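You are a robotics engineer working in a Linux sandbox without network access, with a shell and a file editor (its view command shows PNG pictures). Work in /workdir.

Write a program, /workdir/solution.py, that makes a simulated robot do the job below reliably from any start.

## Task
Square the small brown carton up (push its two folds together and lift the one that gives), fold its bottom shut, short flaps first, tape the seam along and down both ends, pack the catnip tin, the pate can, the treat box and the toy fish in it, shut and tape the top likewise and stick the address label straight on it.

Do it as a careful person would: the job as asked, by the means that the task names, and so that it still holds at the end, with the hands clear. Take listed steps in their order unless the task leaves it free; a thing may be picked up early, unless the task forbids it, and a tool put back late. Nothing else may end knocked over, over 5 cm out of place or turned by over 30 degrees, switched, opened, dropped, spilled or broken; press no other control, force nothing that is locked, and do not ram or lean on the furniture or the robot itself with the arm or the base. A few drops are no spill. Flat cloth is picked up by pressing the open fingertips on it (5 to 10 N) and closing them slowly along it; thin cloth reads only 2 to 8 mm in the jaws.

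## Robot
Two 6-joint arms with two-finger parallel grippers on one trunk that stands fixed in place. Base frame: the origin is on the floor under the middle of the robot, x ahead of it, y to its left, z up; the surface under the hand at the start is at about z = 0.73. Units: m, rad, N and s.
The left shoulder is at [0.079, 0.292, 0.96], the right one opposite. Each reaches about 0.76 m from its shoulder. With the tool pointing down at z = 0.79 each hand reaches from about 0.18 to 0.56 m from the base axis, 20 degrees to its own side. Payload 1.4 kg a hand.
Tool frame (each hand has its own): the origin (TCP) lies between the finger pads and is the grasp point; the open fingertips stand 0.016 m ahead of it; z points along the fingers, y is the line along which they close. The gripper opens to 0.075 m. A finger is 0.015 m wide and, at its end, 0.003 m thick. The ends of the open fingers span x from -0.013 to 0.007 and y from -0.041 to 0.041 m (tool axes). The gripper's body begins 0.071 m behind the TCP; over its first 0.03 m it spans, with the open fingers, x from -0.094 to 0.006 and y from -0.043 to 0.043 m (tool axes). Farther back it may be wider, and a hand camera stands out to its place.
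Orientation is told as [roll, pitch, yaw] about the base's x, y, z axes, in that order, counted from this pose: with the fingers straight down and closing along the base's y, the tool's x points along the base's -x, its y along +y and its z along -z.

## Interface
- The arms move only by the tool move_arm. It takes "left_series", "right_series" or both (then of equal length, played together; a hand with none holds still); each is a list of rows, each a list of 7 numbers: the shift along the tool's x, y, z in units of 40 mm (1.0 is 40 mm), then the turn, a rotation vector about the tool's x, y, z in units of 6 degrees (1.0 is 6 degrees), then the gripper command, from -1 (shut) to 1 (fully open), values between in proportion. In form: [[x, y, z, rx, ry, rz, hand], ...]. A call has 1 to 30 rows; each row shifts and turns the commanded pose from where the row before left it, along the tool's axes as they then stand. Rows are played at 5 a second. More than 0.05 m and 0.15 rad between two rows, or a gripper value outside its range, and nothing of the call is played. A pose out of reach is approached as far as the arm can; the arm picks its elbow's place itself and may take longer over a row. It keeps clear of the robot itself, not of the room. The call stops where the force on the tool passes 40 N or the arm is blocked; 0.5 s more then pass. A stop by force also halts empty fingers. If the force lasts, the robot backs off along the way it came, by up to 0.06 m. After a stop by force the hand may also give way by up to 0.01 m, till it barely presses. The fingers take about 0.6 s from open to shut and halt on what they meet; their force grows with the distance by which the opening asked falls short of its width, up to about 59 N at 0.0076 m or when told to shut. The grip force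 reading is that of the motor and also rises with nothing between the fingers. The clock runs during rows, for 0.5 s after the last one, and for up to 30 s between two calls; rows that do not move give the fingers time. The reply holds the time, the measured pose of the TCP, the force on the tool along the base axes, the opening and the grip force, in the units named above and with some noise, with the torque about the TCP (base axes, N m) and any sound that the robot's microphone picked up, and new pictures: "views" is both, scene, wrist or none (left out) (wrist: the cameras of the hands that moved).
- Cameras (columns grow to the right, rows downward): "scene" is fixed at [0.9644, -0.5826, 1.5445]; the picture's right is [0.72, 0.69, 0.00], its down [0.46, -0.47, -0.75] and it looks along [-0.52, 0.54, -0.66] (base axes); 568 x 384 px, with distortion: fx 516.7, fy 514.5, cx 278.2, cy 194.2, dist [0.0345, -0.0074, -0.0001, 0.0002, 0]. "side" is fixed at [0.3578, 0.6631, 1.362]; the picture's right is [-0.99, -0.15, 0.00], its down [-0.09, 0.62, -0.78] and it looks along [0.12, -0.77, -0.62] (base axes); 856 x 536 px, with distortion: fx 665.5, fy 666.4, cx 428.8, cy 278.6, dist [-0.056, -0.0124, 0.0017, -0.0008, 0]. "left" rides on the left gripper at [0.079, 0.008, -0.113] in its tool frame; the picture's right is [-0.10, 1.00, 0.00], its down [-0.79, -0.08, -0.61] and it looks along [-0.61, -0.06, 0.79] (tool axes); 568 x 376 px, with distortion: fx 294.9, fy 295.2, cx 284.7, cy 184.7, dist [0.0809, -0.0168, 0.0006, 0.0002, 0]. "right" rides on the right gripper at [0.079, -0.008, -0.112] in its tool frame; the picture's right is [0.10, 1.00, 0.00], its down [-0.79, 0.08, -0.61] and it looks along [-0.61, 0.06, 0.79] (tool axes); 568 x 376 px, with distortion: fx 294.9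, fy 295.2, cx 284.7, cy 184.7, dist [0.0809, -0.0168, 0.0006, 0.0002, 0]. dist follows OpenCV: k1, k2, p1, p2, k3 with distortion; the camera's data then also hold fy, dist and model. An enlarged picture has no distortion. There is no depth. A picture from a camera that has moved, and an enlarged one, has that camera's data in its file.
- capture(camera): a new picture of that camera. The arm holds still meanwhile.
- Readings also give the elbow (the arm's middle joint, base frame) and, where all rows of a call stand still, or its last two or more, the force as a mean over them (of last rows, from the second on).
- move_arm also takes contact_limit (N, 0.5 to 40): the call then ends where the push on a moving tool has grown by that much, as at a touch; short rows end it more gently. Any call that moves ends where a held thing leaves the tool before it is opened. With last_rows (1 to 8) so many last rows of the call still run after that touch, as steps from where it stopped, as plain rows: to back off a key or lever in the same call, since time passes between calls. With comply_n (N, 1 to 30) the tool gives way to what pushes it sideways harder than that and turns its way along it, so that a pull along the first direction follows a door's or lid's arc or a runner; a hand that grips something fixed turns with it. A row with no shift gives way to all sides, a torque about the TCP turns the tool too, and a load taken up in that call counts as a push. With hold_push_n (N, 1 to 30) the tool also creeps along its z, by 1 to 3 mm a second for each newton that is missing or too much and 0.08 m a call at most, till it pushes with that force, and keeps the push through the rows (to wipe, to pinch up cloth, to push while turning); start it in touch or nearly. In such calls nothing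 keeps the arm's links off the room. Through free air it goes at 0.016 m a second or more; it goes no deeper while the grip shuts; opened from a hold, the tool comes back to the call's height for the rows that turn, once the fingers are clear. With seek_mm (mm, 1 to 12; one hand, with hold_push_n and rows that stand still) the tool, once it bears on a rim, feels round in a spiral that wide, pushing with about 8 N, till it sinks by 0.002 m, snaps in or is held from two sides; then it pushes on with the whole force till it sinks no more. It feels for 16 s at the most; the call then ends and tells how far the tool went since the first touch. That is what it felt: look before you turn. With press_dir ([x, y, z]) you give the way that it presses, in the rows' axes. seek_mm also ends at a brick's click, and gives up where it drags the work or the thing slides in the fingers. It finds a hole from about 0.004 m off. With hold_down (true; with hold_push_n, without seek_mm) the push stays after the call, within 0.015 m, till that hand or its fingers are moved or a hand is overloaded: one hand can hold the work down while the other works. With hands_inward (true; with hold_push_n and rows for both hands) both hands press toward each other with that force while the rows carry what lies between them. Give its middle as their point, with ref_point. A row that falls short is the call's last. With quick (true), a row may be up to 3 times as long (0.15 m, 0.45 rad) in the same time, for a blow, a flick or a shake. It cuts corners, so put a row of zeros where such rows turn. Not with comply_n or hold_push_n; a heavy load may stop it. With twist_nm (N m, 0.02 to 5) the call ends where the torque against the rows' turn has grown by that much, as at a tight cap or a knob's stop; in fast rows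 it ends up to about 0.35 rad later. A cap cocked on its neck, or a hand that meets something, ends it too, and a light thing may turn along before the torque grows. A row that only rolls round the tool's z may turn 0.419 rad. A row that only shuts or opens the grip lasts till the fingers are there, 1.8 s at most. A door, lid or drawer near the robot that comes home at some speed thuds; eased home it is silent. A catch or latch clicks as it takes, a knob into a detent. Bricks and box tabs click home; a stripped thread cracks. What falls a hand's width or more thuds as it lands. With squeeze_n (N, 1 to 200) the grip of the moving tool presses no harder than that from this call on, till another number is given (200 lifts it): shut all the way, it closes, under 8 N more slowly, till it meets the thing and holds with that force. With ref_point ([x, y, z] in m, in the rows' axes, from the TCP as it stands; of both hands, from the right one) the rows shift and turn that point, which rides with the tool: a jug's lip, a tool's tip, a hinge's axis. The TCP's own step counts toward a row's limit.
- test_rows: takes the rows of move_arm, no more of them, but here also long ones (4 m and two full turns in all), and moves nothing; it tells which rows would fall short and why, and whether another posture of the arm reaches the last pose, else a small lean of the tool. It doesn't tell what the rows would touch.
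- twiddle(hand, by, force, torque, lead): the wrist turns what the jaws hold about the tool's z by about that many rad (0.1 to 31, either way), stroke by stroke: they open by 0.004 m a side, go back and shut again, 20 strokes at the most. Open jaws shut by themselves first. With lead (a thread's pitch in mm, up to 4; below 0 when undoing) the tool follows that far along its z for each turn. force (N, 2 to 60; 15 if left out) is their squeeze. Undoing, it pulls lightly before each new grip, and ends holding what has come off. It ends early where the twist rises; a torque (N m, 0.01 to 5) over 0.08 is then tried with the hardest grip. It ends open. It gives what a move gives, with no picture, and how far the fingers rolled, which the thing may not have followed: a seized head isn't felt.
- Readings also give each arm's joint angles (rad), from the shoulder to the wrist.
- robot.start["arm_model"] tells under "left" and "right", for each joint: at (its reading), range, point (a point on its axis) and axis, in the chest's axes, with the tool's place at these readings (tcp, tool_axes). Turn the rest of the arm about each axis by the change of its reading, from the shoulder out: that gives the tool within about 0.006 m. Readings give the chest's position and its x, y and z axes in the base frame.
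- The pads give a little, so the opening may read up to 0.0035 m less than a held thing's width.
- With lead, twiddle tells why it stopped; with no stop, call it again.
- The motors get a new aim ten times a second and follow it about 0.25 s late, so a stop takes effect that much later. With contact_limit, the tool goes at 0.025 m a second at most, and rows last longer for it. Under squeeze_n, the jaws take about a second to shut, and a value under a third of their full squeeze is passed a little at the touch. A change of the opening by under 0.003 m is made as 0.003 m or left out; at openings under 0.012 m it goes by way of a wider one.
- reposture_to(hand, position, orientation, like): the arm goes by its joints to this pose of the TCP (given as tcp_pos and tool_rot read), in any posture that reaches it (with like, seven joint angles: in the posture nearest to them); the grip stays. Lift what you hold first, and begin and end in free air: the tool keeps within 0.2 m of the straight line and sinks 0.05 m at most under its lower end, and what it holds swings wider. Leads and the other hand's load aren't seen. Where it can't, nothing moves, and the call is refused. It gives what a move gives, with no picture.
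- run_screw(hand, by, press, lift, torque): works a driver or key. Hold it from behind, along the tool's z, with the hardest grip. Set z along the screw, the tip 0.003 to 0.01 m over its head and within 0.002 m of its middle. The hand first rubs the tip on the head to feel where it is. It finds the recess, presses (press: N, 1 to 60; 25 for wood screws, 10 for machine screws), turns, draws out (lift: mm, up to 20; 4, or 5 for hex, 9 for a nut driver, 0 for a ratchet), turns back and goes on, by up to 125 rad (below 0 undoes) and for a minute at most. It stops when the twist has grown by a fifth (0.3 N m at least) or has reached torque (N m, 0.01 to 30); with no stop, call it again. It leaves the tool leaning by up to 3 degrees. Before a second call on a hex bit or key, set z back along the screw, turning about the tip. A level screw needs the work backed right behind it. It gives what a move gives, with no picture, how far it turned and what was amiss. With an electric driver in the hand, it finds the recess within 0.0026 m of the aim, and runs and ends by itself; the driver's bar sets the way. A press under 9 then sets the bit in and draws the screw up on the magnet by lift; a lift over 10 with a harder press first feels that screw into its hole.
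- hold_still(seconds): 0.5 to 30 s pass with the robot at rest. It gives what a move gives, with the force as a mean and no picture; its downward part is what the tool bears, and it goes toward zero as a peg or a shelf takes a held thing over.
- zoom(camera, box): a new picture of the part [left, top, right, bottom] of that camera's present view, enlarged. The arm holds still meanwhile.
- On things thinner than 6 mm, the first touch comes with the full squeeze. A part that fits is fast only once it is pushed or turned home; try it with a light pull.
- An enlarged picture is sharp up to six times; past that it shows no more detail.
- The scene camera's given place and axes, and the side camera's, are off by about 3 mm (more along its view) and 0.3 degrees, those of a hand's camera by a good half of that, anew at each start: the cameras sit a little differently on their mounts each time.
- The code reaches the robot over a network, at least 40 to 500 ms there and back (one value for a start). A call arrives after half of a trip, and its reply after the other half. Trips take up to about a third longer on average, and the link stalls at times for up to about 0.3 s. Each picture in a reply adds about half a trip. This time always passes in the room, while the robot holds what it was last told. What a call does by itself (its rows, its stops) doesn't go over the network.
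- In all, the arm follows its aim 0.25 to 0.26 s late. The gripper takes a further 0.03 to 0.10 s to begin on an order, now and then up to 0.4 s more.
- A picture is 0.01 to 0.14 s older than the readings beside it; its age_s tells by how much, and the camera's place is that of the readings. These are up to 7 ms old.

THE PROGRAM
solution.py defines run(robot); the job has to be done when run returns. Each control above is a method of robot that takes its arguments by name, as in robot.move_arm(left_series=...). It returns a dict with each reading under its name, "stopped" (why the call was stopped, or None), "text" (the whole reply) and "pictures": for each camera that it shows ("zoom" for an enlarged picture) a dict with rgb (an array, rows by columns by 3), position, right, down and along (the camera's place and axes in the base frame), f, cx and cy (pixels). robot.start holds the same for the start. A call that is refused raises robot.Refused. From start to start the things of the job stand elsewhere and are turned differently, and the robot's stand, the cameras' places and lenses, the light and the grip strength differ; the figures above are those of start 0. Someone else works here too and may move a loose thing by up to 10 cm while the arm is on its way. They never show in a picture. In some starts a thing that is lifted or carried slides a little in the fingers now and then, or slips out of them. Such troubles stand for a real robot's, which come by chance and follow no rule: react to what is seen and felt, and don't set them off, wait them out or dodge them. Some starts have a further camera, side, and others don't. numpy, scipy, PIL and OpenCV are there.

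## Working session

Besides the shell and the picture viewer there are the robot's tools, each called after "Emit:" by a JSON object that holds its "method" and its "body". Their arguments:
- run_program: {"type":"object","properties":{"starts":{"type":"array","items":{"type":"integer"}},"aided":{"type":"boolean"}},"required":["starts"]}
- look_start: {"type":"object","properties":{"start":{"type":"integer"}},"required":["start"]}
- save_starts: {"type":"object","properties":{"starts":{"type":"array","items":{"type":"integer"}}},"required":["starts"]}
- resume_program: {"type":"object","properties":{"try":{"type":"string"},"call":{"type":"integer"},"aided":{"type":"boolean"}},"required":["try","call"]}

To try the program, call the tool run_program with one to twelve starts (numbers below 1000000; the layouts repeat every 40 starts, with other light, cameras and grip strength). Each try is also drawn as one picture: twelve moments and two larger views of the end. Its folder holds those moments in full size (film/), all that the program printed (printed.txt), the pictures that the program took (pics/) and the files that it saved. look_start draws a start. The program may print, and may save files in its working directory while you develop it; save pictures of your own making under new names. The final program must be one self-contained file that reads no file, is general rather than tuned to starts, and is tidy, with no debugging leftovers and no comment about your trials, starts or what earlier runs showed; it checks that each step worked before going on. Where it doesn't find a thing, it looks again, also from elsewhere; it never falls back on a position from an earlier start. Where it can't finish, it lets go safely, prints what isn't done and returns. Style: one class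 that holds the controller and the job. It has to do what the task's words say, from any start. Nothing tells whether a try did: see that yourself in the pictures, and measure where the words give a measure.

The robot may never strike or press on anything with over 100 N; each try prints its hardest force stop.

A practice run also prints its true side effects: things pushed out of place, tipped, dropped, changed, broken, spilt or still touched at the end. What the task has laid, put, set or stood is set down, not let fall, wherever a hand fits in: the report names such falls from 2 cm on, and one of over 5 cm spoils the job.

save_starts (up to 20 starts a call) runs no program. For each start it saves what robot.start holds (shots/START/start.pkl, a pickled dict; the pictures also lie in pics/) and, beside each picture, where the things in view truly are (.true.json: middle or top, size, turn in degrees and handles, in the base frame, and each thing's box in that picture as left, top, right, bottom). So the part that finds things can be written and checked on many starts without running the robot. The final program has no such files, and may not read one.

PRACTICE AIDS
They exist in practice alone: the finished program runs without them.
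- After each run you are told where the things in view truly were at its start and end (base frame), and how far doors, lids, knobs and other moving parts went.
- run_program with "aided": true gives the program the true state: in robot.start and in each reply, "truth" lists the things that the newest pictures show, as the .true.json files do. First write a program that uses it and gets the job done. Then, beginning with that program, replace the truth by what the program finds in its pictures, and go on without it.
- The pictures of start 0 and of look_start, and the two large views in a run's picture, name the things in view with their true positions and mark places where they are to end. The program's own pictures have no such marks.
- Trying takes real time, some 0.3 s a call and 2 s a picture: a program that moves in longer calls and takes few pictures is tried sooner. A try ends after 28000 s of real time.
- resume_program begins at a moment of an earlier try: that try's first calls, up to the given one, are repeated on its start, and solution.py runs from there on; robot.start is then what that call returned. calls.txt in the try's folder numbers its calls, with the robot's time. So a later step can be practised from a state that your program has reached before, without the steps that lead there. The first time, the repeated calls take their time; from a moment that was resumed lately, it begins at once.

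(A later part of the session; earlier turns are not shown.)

```bash
cd /workdir && ls && wc -l src/*.py dev/*.py
```

```text
build.py
dev
ed.py
f_.py
geo.py
grid.py
kin.py
last.sh
lg.py
lib.py
mock.py
mont.py
pics
runs
shots
show.sh
solution.py
src
start0
tab.py
    99 src/00_head.py
   278 src/10_geometry.py
    68 src/15_bodies.py
   102 src/20_pictures.py
   159 src/50_control.py
   112 src/55_planning.py
    42 src/60_looking.py
   181 src/70_goods.py
   401 src/75_carton.py
   133 src/80_tape.py
    30 src/90_job.py
    19 dev/a1.py
    18 dev/a2.py
    24 dev/a3.py
    26 dev/a4.py
    32 dev/a5.py
    29 dev/a6.py
    24 dev/a7.py
    11 dev/a8.py
     6 dev/a9.py
    43 dev/design.py
   135 dev/devlib.py
    19 dev/draw.py
    37 dev/e1.py
     9 dev/e10.py
    20 dev/e11.py
    13 dev/e12.py
    15 dev/e13.py
    14 dev/e14.py
    15 dev/e15.py
     6 dev/e16.py
    15 dev/e17.py
    11 dev/e18.py
    13 dev/e19.py
    47 dev/e1b.py
    38 dev/e2.py
    11 dev/e20.py
     8 dev/e21.py
    21 dev/e22.py
     7 dev/e23.py
     8 dev/e24.py
    19 dev/e25.py
    16 dev/e26.py
    23 dev/e3.py
    24 dev/e4.py
    35 dev/e5.py
    23 dev/e6.py
    22 dev/e7.py
    13 dev/e8.py
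    18 dev/e9.py
     7 dev/f1.py
    11 dev/ov.py
    19 dev/search1.py
    14 dev/search2.py
    30 dev/search3.py
    43 dev/search4.py
    30 dev/search5.py
    29 dev/search6.py
    26 dev/search7.py
   156 dev/steps.py
    15 dev/t1.py
  2872 total
```

```bash
cd /workdir && cat src/00_head.py src/10_geometry.py src/15_bodies.py
```

```text
"""Erect, tape, pack, close and label a small carton with two soft arms.

All places are in a frame fixed to the grid of the cutting mat; it is square to the base frame and
within a few millimetres of it. The grid also calibrates the arms and the cameras.
"""
import contextlib
import itertools
import re

import cv2
import numpy as np
from scipy.optimize import least_squares, nnls
from scipy.spatial.distance import cdist
from scipy.spatial.transform import Rotation

LEFT, RIGHT = HANDS = ("left", "right")
SIGN = {LEFT: 1.0, RIGHT: -1.0}
OTHER = {LEFT: RIGHT, RIGHT: LEFT}
X, Y, Z = np.eye(3)
DOWN = np.diag([-1.0, 1.0, -1.0])

# Arm. The joints are azimuth, shoulder, elbow, wrist pitch, wrist yaw and roll.
UPPER_ARM, FOREARM, FOREARM_BEND, WRIST = 0.264, 0.25224, 0.24017, 0.074
WRIST_TO_TCP = np.array([0.0439, 0.0, 0.1663])
JOINT_LOW = np.array([-2.5, -1.53, 0.38, -1.53, -1.53, -2.05])
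JOINT_HIGH = np.array([2.5, 2.05, 3.05, 1.53, 1.53, 2.05])
JOINT_REACH = np.array([0.5, 0.5, 0.4, 0.27, 0.2, 0.12])
MIRROR = {LEFT: np.ones(6), RIGHT: np.array([-1.0, 1, 1, 1, -1, -1])}
PARKED = np.array([-0.1, -0.45, 1.75, 1.25, -0.3, 1.7])  # out of the way, with the camera on the work
EASY_MARGIN, EASY_GAP = 0.2, 0.02
STIFFNESS = np.array([80.0, 80.0, 80.0, 10.0, 10.0, 10.0])
FRICTION = np.array([0.0058, 0.005, 0.0025, 0.0095, 0.012, 0.011])  # rad of lag with no load
FRICTION_PER_NM = np.array([0.002, 0.0019, 0.0023, 0.006, 0.005, 0.005])
SAG = np.array([0.0, -0.0006, 0.0, -0.003, -0.0045, 0.0])
BACKLASH = np.array([0.0031, 0.0015, 0.0012, 0.0013, 0.0008, 0.0012])
FLEX = np.array([0.0007, 0.0007, 0.0006, 0.008, 0.01, 0.01])
TWIST_LIMIT = 0.15  # the readings follow the arm's base error only up to this change of a joint
TIP, FULL_OPENING = 0.016, 0.075
LINK_RADIUS, LINK_BERTH = 0.042, 0.03
FINGER_BALLS = 0.001 * np.array([
    (-1, 1, 12, 4), (-3, 1, 1, 7), (-2, 4, -18, 8), (-13, 4, -20, 8), (-5, 9, -42, 11), (-26, 8, -47, 11),
    (-7, 19, -66, 14), (-45, 19, -67, 13), (-82, 18, -69, 11)])
BODY_BALLS = 0.001 * np.array([
    (-3, 43, -79, 13), (-3, -43, -79, 13), (-85, 43, -79, 13), (-85, -43, -79, 13), (-8, 0, -83, 15),
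    (-80, 0, -92, 19), (-44, 35, -81, 13), (-44, -35, -81, 13),
    (-44, 0, -105, 33), (-44, 0, -138, 32), (-44, 0, -170, 33), (25, 5, -118, 9), (58, 7, -123, 9), (92, 9, -130, 18)])
HAND_BALLS, LINK_BALLS = 2 * len(FINGER_BALLS) + len(BODY_BALLS), 13
SURVEY = np.array([  # postures of the left arm for looking over the bench; the right arm mirrors them
    (-0.5, 0.7, 1.0, 1.4, 0.3, -0.4), (-0.3, 0.9, 0.6, 1.3, -0.5, -0.4), (-0.1, 0.0, 2.3, 0.3, -0.5, 0.5),
    (-0.2, -0.1, 2.4, 0.2, -0.2, 0.3), (-0.1, 0.5, 1.8, 0.1, -0.7, -0.8), (-0.1, 0.7, 1.4, 1.3, -1.1, -1.6),
    (0.3, 0.7, 1.5, 1.3, -1.0, -1.3), (0.2, 0.7, 1.3, 1.4, -0.4, -1.4), (-0.5, 0.9, 0.9, 1.4, 0.5, 1.5),
    (-0.4, 0.8, 0.9, 1.3, 0.2, 1.8), (-0.7, 0.2, 2.2, 0.6, 0.8, 1.6), (-0.7, 0.0, 2.5, 0.0, 0.5, 1.8)])

# Bench.
MAT, GRID = 0.732, 0.05
WORK_CENTRE = np.array([0.45, 0.0, 0.85])

# Carton.
CARTON = "carton"
LENGTH, WIDTH, BOARD, FLAP, SLOT = 0.21, 0.15, 0.0035, 0.076, 0.002
LONG_HINGE, SHORT_HINGE = 0.0507, 0.047
SQUARE = np.pi / 2
LONG, SHORT = 0, 1
SPRING_BACK, SETTING = 0.59, 6  # a crease keeps this part of the angle at which it is held for so many seconds
FLAP_SQUEEZE = 25
FOLD_OPENING = {LEFT: 0.0, RIGHT: 0.0093}
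FOLD_FORCE = (0.21, 0.35, 0.52, 0.79, 1.05, 1.31, 1.57, 1.83), (18, 15, 12, 9, 7, 6, 5, 4)  # by the walls' angle
TAPING_PLACE = (0.4, 0.05), (0.4, 0.55, 0.28)

# Goods, each in a frame at the middle of its foot with x along its length.
TIN, CAN, BOX, FISH = "catnip tin", "pate can", "treat box", "toy fish"
SIZE = {TIN: (0.048, 0.048, 0.036), CAN: (0.053, 0.053, 0.03), BOX: (0.075, 0.045, 0.032), FISH: (0.074, 0.034, 0.022)}
# Their places along and across the carton leave the short flaps room to be creased; last is the tool's tilt there.
STOWAGE = {BOX: (-0.019, -0.027, 0.24), FISH: (0.062, -0.027, 0.48), TIN: (-0.027, 0.036, 0.29), CAN: (0.029, 0.036, 0.29)}
ROUND = TIN, CAN
SOFT_SQUEEZE, HOVER = 10, 0.06

# Tape gun, in a frame at the middle of its handle with x toward the roller and z along the roll's axis.
GUN = "tape gun"
ROLL, ROLLER, ROLLER_RADIUS = np.array([0.13, 0.027, 0]), np.array([0.238, -0.033, 0]), 0.012
GUN_BALANCE, GUN_HEIGHT = np.array([0.108, 0.015, 0]), 0.029
GUN_BALLS = 0.001 * np.array([(-45, 0, 0, 17), (-15, 0, 0, 17), (110, 7, 0, 34), (150, 7, 0, 34), (110, 47, 0, 34),
                              (150, 47, 0, 34), (195, -5, 0, 28), (232, -25, 14, 20), (232, -25, -14, 20)])

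# The seam's frame lies on the middle of the closed end. The roller's way is counted from there.
SEAM = np.array([[1, 0, 0, 0], [0, 1, 0, 0], [0, 0, 1, LONG_HINGE + BOARD / 2], [0, 0, 0, 1]])
SEAM_END = LENGTH / 2 + BOARD
HANDOVER, CORNER, TAPE_RUN = -0.05, SEAM_END + ROLLER_RADIUS * SQUARE / 2, 0.18
ROLLER_FORCE = 5

LABEL, FEEDER, CARD = "address label", "label feeder", "instruction card"
WEIGHT = {TIN: 0.3, CAN: 0.8, BOX: 0.4, FISH: 0.1, GUN: 4.0, LABEL: 0.0}
GRIPPED = {GUN: 0.022, **{name: size[1] for name, size in SIZE.items()}}
PARTS = {  # boxes that cover a thing: middle and half size
    **{name: [((0, 0, size[2] / 2), np.divide(size, 2))] for name, size in SIZE.items()},
    GUN: [((0.005, 0, 0), (0.065, 0.011, 0.015)), (ROLL, (0.053, 0.053, 0.029)), ((0.218, -0.015, 0), (0.033, 0.03, 0.029))],
    LABEL: [((0, 0, 0), (0.057, 0.038, 0.001))],
    FEEDER: [((0, 0, 0.037), (0.059, 0.06, 0.037))],
    CARD: [((0.015 + 0.03 * step, 0, 0.03 + 0.06 * step), (0.015, 0.21, 0.03)) for step in range(4)]}


class Trouble(Exception):
    """A step of the job could not be done."""


def require(condition, complaint):
    if not condition:
        raise Trouble(complaint)


# ---------------------------------------------------------------- geometry

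def vec(*values):
    return np.array(values, float)


def unit(v):
    return np.asarray(v, float) / np.linalg.norm(v)


def heading(angle):
    return vec(np.cos(angle), np.sin(angle), 0)


def wrap(angle, period=2 * np.pi):
    return (angle + period / 2) % period - period / 2


def rot(v):
    return cv2.Rodrigues(np.asarray(v, float))[0]


def rotvec(R):
    return Rotation.from_matrix(R).as_rotvec()


def pose(p=(0, 0, 0), R=np.eye(3)):
    T = np.eye(4)
    T[:3, :3], T[:3, 3] = R, p
    return T


def level(x, y, z, yaw):
    return pose((x, y, z), rot(yaw * Z))


def yaw_of(T):
    return np.arctan2(T[1, 0], T[0, 0])


def inverse(T):
    return pose(-T[:3, :3].T @ T[:3, 3], T[:3, :3].T)


def apply(T, points):
    return np.asarray(points, float) @ T[:3, :3].T + T[:3, 3]


def shifted(T, by):
    return pose(T[:3, 3] + by, T[:3, :3])


def blend(A, B, t):
    turn = rotvec(A[:3, :3].T @ B[:3, :3])
    return pose(A[:3, 3] + t * (B - A)[:3, 3], A[:3, :3] @ rot(t * turn))


def apart(A, B):
    """Distance and angle between two poses."""
    cosine = (np.trace(A[:3, :3].T @ B[:3, :3]) - 1) / 2
    return np.linalg.norm((A - B)[:3, 3]), np.arccos(np.clip(cosine, -1, 1))


def tool(tip, along, closing):
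    """Tool pose with the fingertips at `tip`, the fingers `along` and the jaws `closing`."""
    z = unit(along)
    x = unit(np.cross(closing, z))
    return pose(tip - TIP * z, np.stack([x, np.cross(z, x), z], 1))


def pad_on(hand, point, across, tilt, lean, opening):
    """Tool pose with the end of the outer finger's pad on `point`, for two hands that face each other.

    `across` runs from the right hand to the left. The fingers `tilt` toward the other hand and `lean` ahead.
    """
    along = -SIGN[hand] * across * np.sin(tilt) - rot(-lean * across) @ Z * np.cos(tilt)
    return tool(point, along, across) @ pose((0.002, -SIGN[hand] * opening / 2, 0))


def grasp_on(name, yaw, tilt=0.0, lean=0.0):
    """Tool pose in the frame of one of the goods. The camera is toward `yaw`; `tilt` raises it."""
    R = rot(yaw * Z) @ rot(lean * X) @ rot(-tilt * Y) @ rot(np.pi * X)
    return pose(max(SIZE[name][2] - 0.014, 0.011) * Z, R) @ pose((0.002, 0, -0.008))


def grasp_yaws(name):
    return np.arange(0, 2 * np.pi, np.pi / 9 if name in ROUND else np.pi)


def hovering(T):
    return [T, shifted(T, HOVER * Z)]


def stowed(name):
    """The poses of one of the goods and of the tool that sets it down, in the upright carton's frame."""
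    along, across, tilt = STOWAGE[name]
    lean = 0.33 if across > 0 else -0.15
    place = pose((along, across, BOARD / 2 - SHORT_HINGE))
    grasp = grasp_on(name, np.pi * (along < 0), tilt, lean * np.sign(along))
    return place, shifted(place @ grasp, abs(lean) * GRIPPED[name] / 3 * Z)


def fold_pose(K, first, hand, shear, skew):
    """Tool pose with a fingertip's edge on a fold of the lying carton, as its walls go from `first` to `shear`.

    The left fold stays on the mat and slides toward the right one, which rises.
    """
    along, inward = K[:3, 0], rot(skew * Z) @ K[:3, 0] * SIGN[hand]
    slid = 0.6 * WIDTH * (np.cos(first) - max(np.cos(shear), 0)) - (LENGTH + WIDTH * np.cos(first)) / 2
    point, tilt = np.r_[K[:2, 3], MAT + BOARD] + slid * along, max(0.55, (shear - 1.05) * (hand == LEFT))
    if hand == RIGHT:
        point += (LENGTH + WIDTH * np.cos(shear)) * along + (WIDTH * np.sin(shear) - 0.0007) * Z
    T = tool(point, inward * np.sin(tilt) - Z * np.cos(tilt), -SIGN[hand] * inward) @ pose(0.002 * X)
    return shifted(T, -(0.003 + FOLD_OPENING[hand] / 2) * (inward * np.cos(tilt) + Z * np.sin(tilt)))


def gun_grasp(flipped):
    """Tool pose in the gun's frame; flipped, the camera is toward the roller."""
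    return pose((0.05 if flipped else 0.04, 0, -0.009), DOWN @ rot(flipped * np.pi * Z))


def gun_at(run, tilt=None):
    """The gun's pose in the seam's frame once its roller has `run` so far past the middle, and the normal there.

    The handle tilts ahead toward the far end, so that the blade keeps off the tape.
    """
    turn = np.sign(run) * np.clip((abs(run) - SEAM_END) / ROLLER_RADIUS, 0, SQUARE)
    normal = vec(np.sin(turn), 0, np.cos(turn))
    touch = vec(np.clip(run, -SEAM_END, SEAM_END), 0, min(0, SEAM_END + ROLLER_RADIUS * SQUARE - abs(run)))
    R = rot((tilt or np.interp(run, (0, 0.1), (0.1, 0.88))) * Y) @ np.stack([-Z, -X, Y], 1)
    return pose(touch + ROLLER_RADIUS * normal - R @ ROLLER, R), normal


def press_pose(along, across, bearing, tilt):
    """Tool pose in the seam's frame with both fingertips on the carton's top."""
    return level(along, across, 0, bearing) @ tool(0 * Z, X * np.sin(tilt) - Z * np.cos(tilt), Y)


# ---------------------------------------------------------------- kinematics

def chain(hand, q):
    """Tool pose, and a point on each joint's axis with that axis."""
    out, across = heading(q[0]), heading(q[0] + np.pi / 2)

    def link(angle):
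        return out * np.sin(angle) + Z * np.cos(angle)

    base = vec(0.06, 0.3 * SIGN[hand], 0.96)
    shoulder = base + 0.02 * out
    elbow = shoulder + UPPER_ARM * link(q[1])
    wrist = elbow + FOREARM * link(q[1] + q[2] - FOREARM_BEND)
    ahead, hinge = link(q[1:4].sum()), link(q[1:4].sum() - np.pi / 2)
    centre = wrist + WRIST * ahead
    z = ahead * np.cos(q[4]) + across * np.sin(q[4])
    side = across * np.cos(q[4]) - ahead * np.sin(q[4])
    c, s = np.cos(q[5]), np.sin(q[5])
    R = np.stack([side * s - hinge * c, side * c + hinge * s, z], 1)
    return (pose(centre + R @ WRIST_TO_TCP, R),
            np.array([base, shoulder, elbow, wrist, centre, centre]),
            np.array([Z, across, across, across, hinge, z]))


def joints_for(hand, T):
    """Joint angles for a tool pose; they lie outside their ranges where it is out of reach."""
    R = T[:3, :3]
    centre = T[:3, 3] - R @ WRIST_TO_TCP - vec(0.06, 0.3 * SIGN[hand], 0.96)
    azimuth = np.arctan2(centre[1], centre[0])
    out, across = heading(azimuth), heading(azimuth + np.pi / 2)
    pitch = np.arctan2(R[:, 2] @ out, R[2, 2]) % (2 * np.pi)
    hinge = Z * np.sin(pitch) - out * np.cos(pitch)
    r, h = centre @ out - 0.02 - WRIST * np.sin(pitch), centre[2] - WRIST * np.cos(pitch)
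    c = (r * r + h * h - UPPER_ARM ** 2 - FOREARM ** 2) / (2 * UPPER_ARM * FOREARM)
    bend = np.arccos(max(c, -1)) if c < 1 else -np.sqrt(2 * (c - 1))
    shoulder = np.arctan2(r, h) - np.arctan2(FOREARM * np.sin(bend), UPPER_ARM + FOREARM * np.cos(bend))
    elbow = bend + FOREARM_BEND
    return vec(azimuth, shoulder, elbow, pitch - shoulder - elbow,
               np.arcsin(np.clip(R[:, 2] @ across, -1, 1)), np.arctan2(R[:, 1] @ hinge, -R[:, 0] @ hinge))


def joint_margins(q):
    """How far each joint is from its limits. Near full stretch the elbow counts by the reach that is left."""
    margins = np.minimum(q - JOINT_LOW, JOINT_HIGH - q)
    bend = q[2] - FOREARM_BEND
    margins[2] = min(margins[2], bend * abs(bend) - (JOINT_LOW[2] - FOREARM_BEND) ** 2)
    return margins


def joint_margin(q):
    return joint_margins(q).min()


def jacobian(hand, q, point=(0, 0, 0)):
    """Motion of a point of the tool, and the tool's turn, for each joint."""
    T, points, axes = chain(hand, q)
    return np.vstack([np.cross(axes, apply(T, point) - points).T, axes.T])


def own_weight(hand, q):
    """Torque of the arm's own weight on each joint."""
    _, p, axes = chain(hand, q)
    centres = np.array([p[0], (p[1] + p[2]) / 2, (p[2] + p[3]) / 2, (p[3] + p[4]) / 2 + 0.03 * axes[4],
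                        p[4], p[4] + 0.08 * axes[5]])
    weights = 9.81 * np.triu(np.tile([0, 1.3, 0.95, 0.45, 0.4, 0.65], (6, 1)))
    moments = weights @ centres - weights.sum(1)[:, None] * p
    return axes[:, 1] * moments[:, 0] - axes[:, 0] * moments[:, 1]


def base_error(hand, q, twist):
    """The shift and turn of the whole arm that its readings leave out in this posture."""
    speed = np.r_[twist[:3] + np.cross(twist[3:], chain(hand, q)[0][:3, 3] - WORK_CENTRE), twist[3:]]
    J = jacobian(hand, q)
    change = abs(J.T @ np.linalg.solve(J @ J.T + 1e-6 * np.eye(6), speed)).max()
    part = twist * TWIST_LIMIT / max(change, TWIST_LIMIT)
    return pose(WORK_CENTRE + part[:3], rot(part[3:])) @ pose(-WORK_CENTRE)


def link_errors(hand, q, errors):
    return errors[:6] + FLEX * (1 + errors[15]) * own_weight(hand, q)


def true_pose(hand, q, errors):
    """Tool pose at joint readings q. The errors are joint offsets, base twist, shift and extra flex."""
    return pose(errors[12:15]) @ base_error(hand, q, errors[6:12]) @ chain(hand, q + link_errors(hand, q, errors))[0]


def true_joints(hand, T, errors):
    """Joint readings at which the tool truly has this pose."""
    T = shifted(T, -errors[12:15])
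    q = joints_for(hand, shifted(T, -errors[6:9])) - errors[:6]
    for _ in range(3):
        q = joints_for(hand, inverse(base_error(hand, q, errors[6:12])) @ T) - link_errors(hand, q, errors)
    return q


def fit_arm(hand, sights, mount, grid_shift):
    """An arm's errors and its camera's mount, from joint readings with camera poses on the grid."""
    spread = np.r_[0.01, 0.015, 0.015, 0.07, 0.07, 0.07, [0.02] * 3, [0.012] * 3, 0.006, 0.006, 0.003, 0.3,
                   [0.0017] * 3, [0.003] * 3]
    usual = np.r_[np.zeros(12), grid_shift, np.zeros(7)]
    floor = np.diag([0.0025] * 3 + [0.0006] * 3) ** 2
    weights = [np.linalg.inv(np.linalg.cholesky(np.linalg.inv(information) + floor)) for _, _, information in sights]

    def mounted(x):
        return pose(x[16:19]) @ mount @ pose(R=rot(x[19:]))

    def misfit(x, rough):
        rows = []
        for (q, camera, _), weight in zip(sights, weights):
            T = true_pose(hand, q, x)
            model = T @ mounted(x)
            turn, slip = rotvec(camera[:3, :3] @ model[:3, :3].T), (camera - model)[:3, 3]
            if rough:
                unread = (T - chain(hand, q)[0])[:3, 3] - grid_shift
                rows.append(np.r_[turn / 0.005, unread[:2] / 0.012, slip[2] / 0.002])
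            else:
                rows.append(weight @ np.r_[turn, wrap(slip[:2], GRID), slip[2]])
        return np.r_[np.ravel(rows), (x - usual) / spread]

    x = usual
    for rough, loss in ((True, "soft_l1"), (False, "soft_l1"), (False, "cauchy")):
        x = least_squares(misfit, x, args=(rough,), loss=loss, f_scale=2, x_scale=spread, max_nfev=30).x
    return x[:16], mounted(x)


def read_pose(reply, hand):
    turn = Rotation.from_euler("xyz", reply[hand + "_tool_rot"]).as_matrix()
    return pose(reply[hand + "_tcp_pos"], turn @ DOWN)


# ---------------------------------------------------------------- bodies
# Arms and what they hold are balls (x, y, z, radius); other things are boxes (pose, half size).

def hand_balls(hand, opening):
    """Balls that cover a gripper and its camera, in the tool's frame, fingertips first."""
    finger = FINGER_BALLS + vec(0, opening / 2, 0, 0)
    return np.vstack([np.stack([finger, finger * vec(1, -1, 1, 1)], 1).reshape(-1, 4),
                      BODY_BALLS * vec(1, SIGN[hand], 1, 1)])


def placed(T, balls):
    return np.column_stack([apply(T, balls[:, :3]), balls[:, 3]])


def arm_balls(hand, q, carried):
    """Balls that cover an arm in posture q, with those that its tool carries first."""
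    T, points, axes = chain(hand, q)
    steps = np.arange(6)[:, None] / 5
    links = np.vstack([points[4] + np.outer((0.045, 0.072), axes[4]), points[3] + steps * (points[2] - points[3]),
                       points[2] + steps[1:] * (points[1] - points[2])])
    return np.vstack([placed(T, carried), np.column_stack([links, [0.034] * 2 + [LINK_RADIUS] * 11])])


def ball_gaps(balls, boxes):
    """The gaps from each of the stacked boxes to each ball."""
    frames, halves = boxes
    beyond = abs((balls[None, :, :3] - frames[:, None, :3, 3]) @ frames[:, :3, :3]) - halves[:, None]
    return np.linalg.norm(np.maximum(beyond, 0), axis=2) + np.minimum(beyond.max(2), 0) - balls[:, 3]


def stacked(boxes):
    return [np.array(part) for part in zip(*boxes)]


def box_corners(boxes):
    signs = np.array(list(itertools.product((-1, 1), repeat=3)))
    return np.array([apply(T, signs * half) for T, half in boxes])


def outline(length, width, height):
    """Points round a level rectangle, as balls of no size."""
    x, y = (np.linspace(-size / 2, size / 2, 2 + int(size / 0.025)) for size in (length, width))
    return np.array([(a, b, height, 0) for a in x for b in y if abs(a) == length / 2 or abs(b) == width / 2])


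def gap_between(a, b):
    """The gap between two arms, less the berth that the robot itself keeps round their links."""
    radii = [balls[:, 3] + LINK_BERTH * (balls[:, 3] == LINK_RADIUS) for balls in (a, b)]
    return np.min(cdist(a[:, :3], b[:, :3]) - radii[0][:, None] - radii[1])


def carton_panels(K, shear, flaps):
    """The four walls, then the flaps of the end that is worked on, then the other flaps; long and short in turn.

    K has x along the long walls and z toward the end that is worked on. A panel's y points out of the carton.
    """
    c, s = np.cos(shear), np.sin(shear)
    long = level(-WIDTH / 2 * c, -WIDTH / 2 * s - BOARD / 2, 0, np.pi), LENGTH / 2, LONG_HINGE
    short = level(LENGTH / 2 + BOARD / 2 * s, -BOARD / 2 * c, 0, np.pi + shear), WIDTH / 2, SHORT_HINGE
    sides = [(K @ half_turn @ T, half, hinge) for half_turn in (np.eye(4), np.diag([-1.0, -1, 1, 1]))
             for T, half, hinge in (long, short)]
    panels = [(T, vec(half, BOARD / 2, hinge)) for T, half, hinge in sides]
    for end, angles in zip((1, -1), flaps):
        panels += [(T @ pose(end * hinge * Z, rot(end * angle * X)) @ pose(end * FLAP / 2 * Z),
                    vec(half - SLOT, BOARD / 2, FLAP / 2)) for (T, half, hinge), angle in zip(sides, angles)]
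    return panels
```

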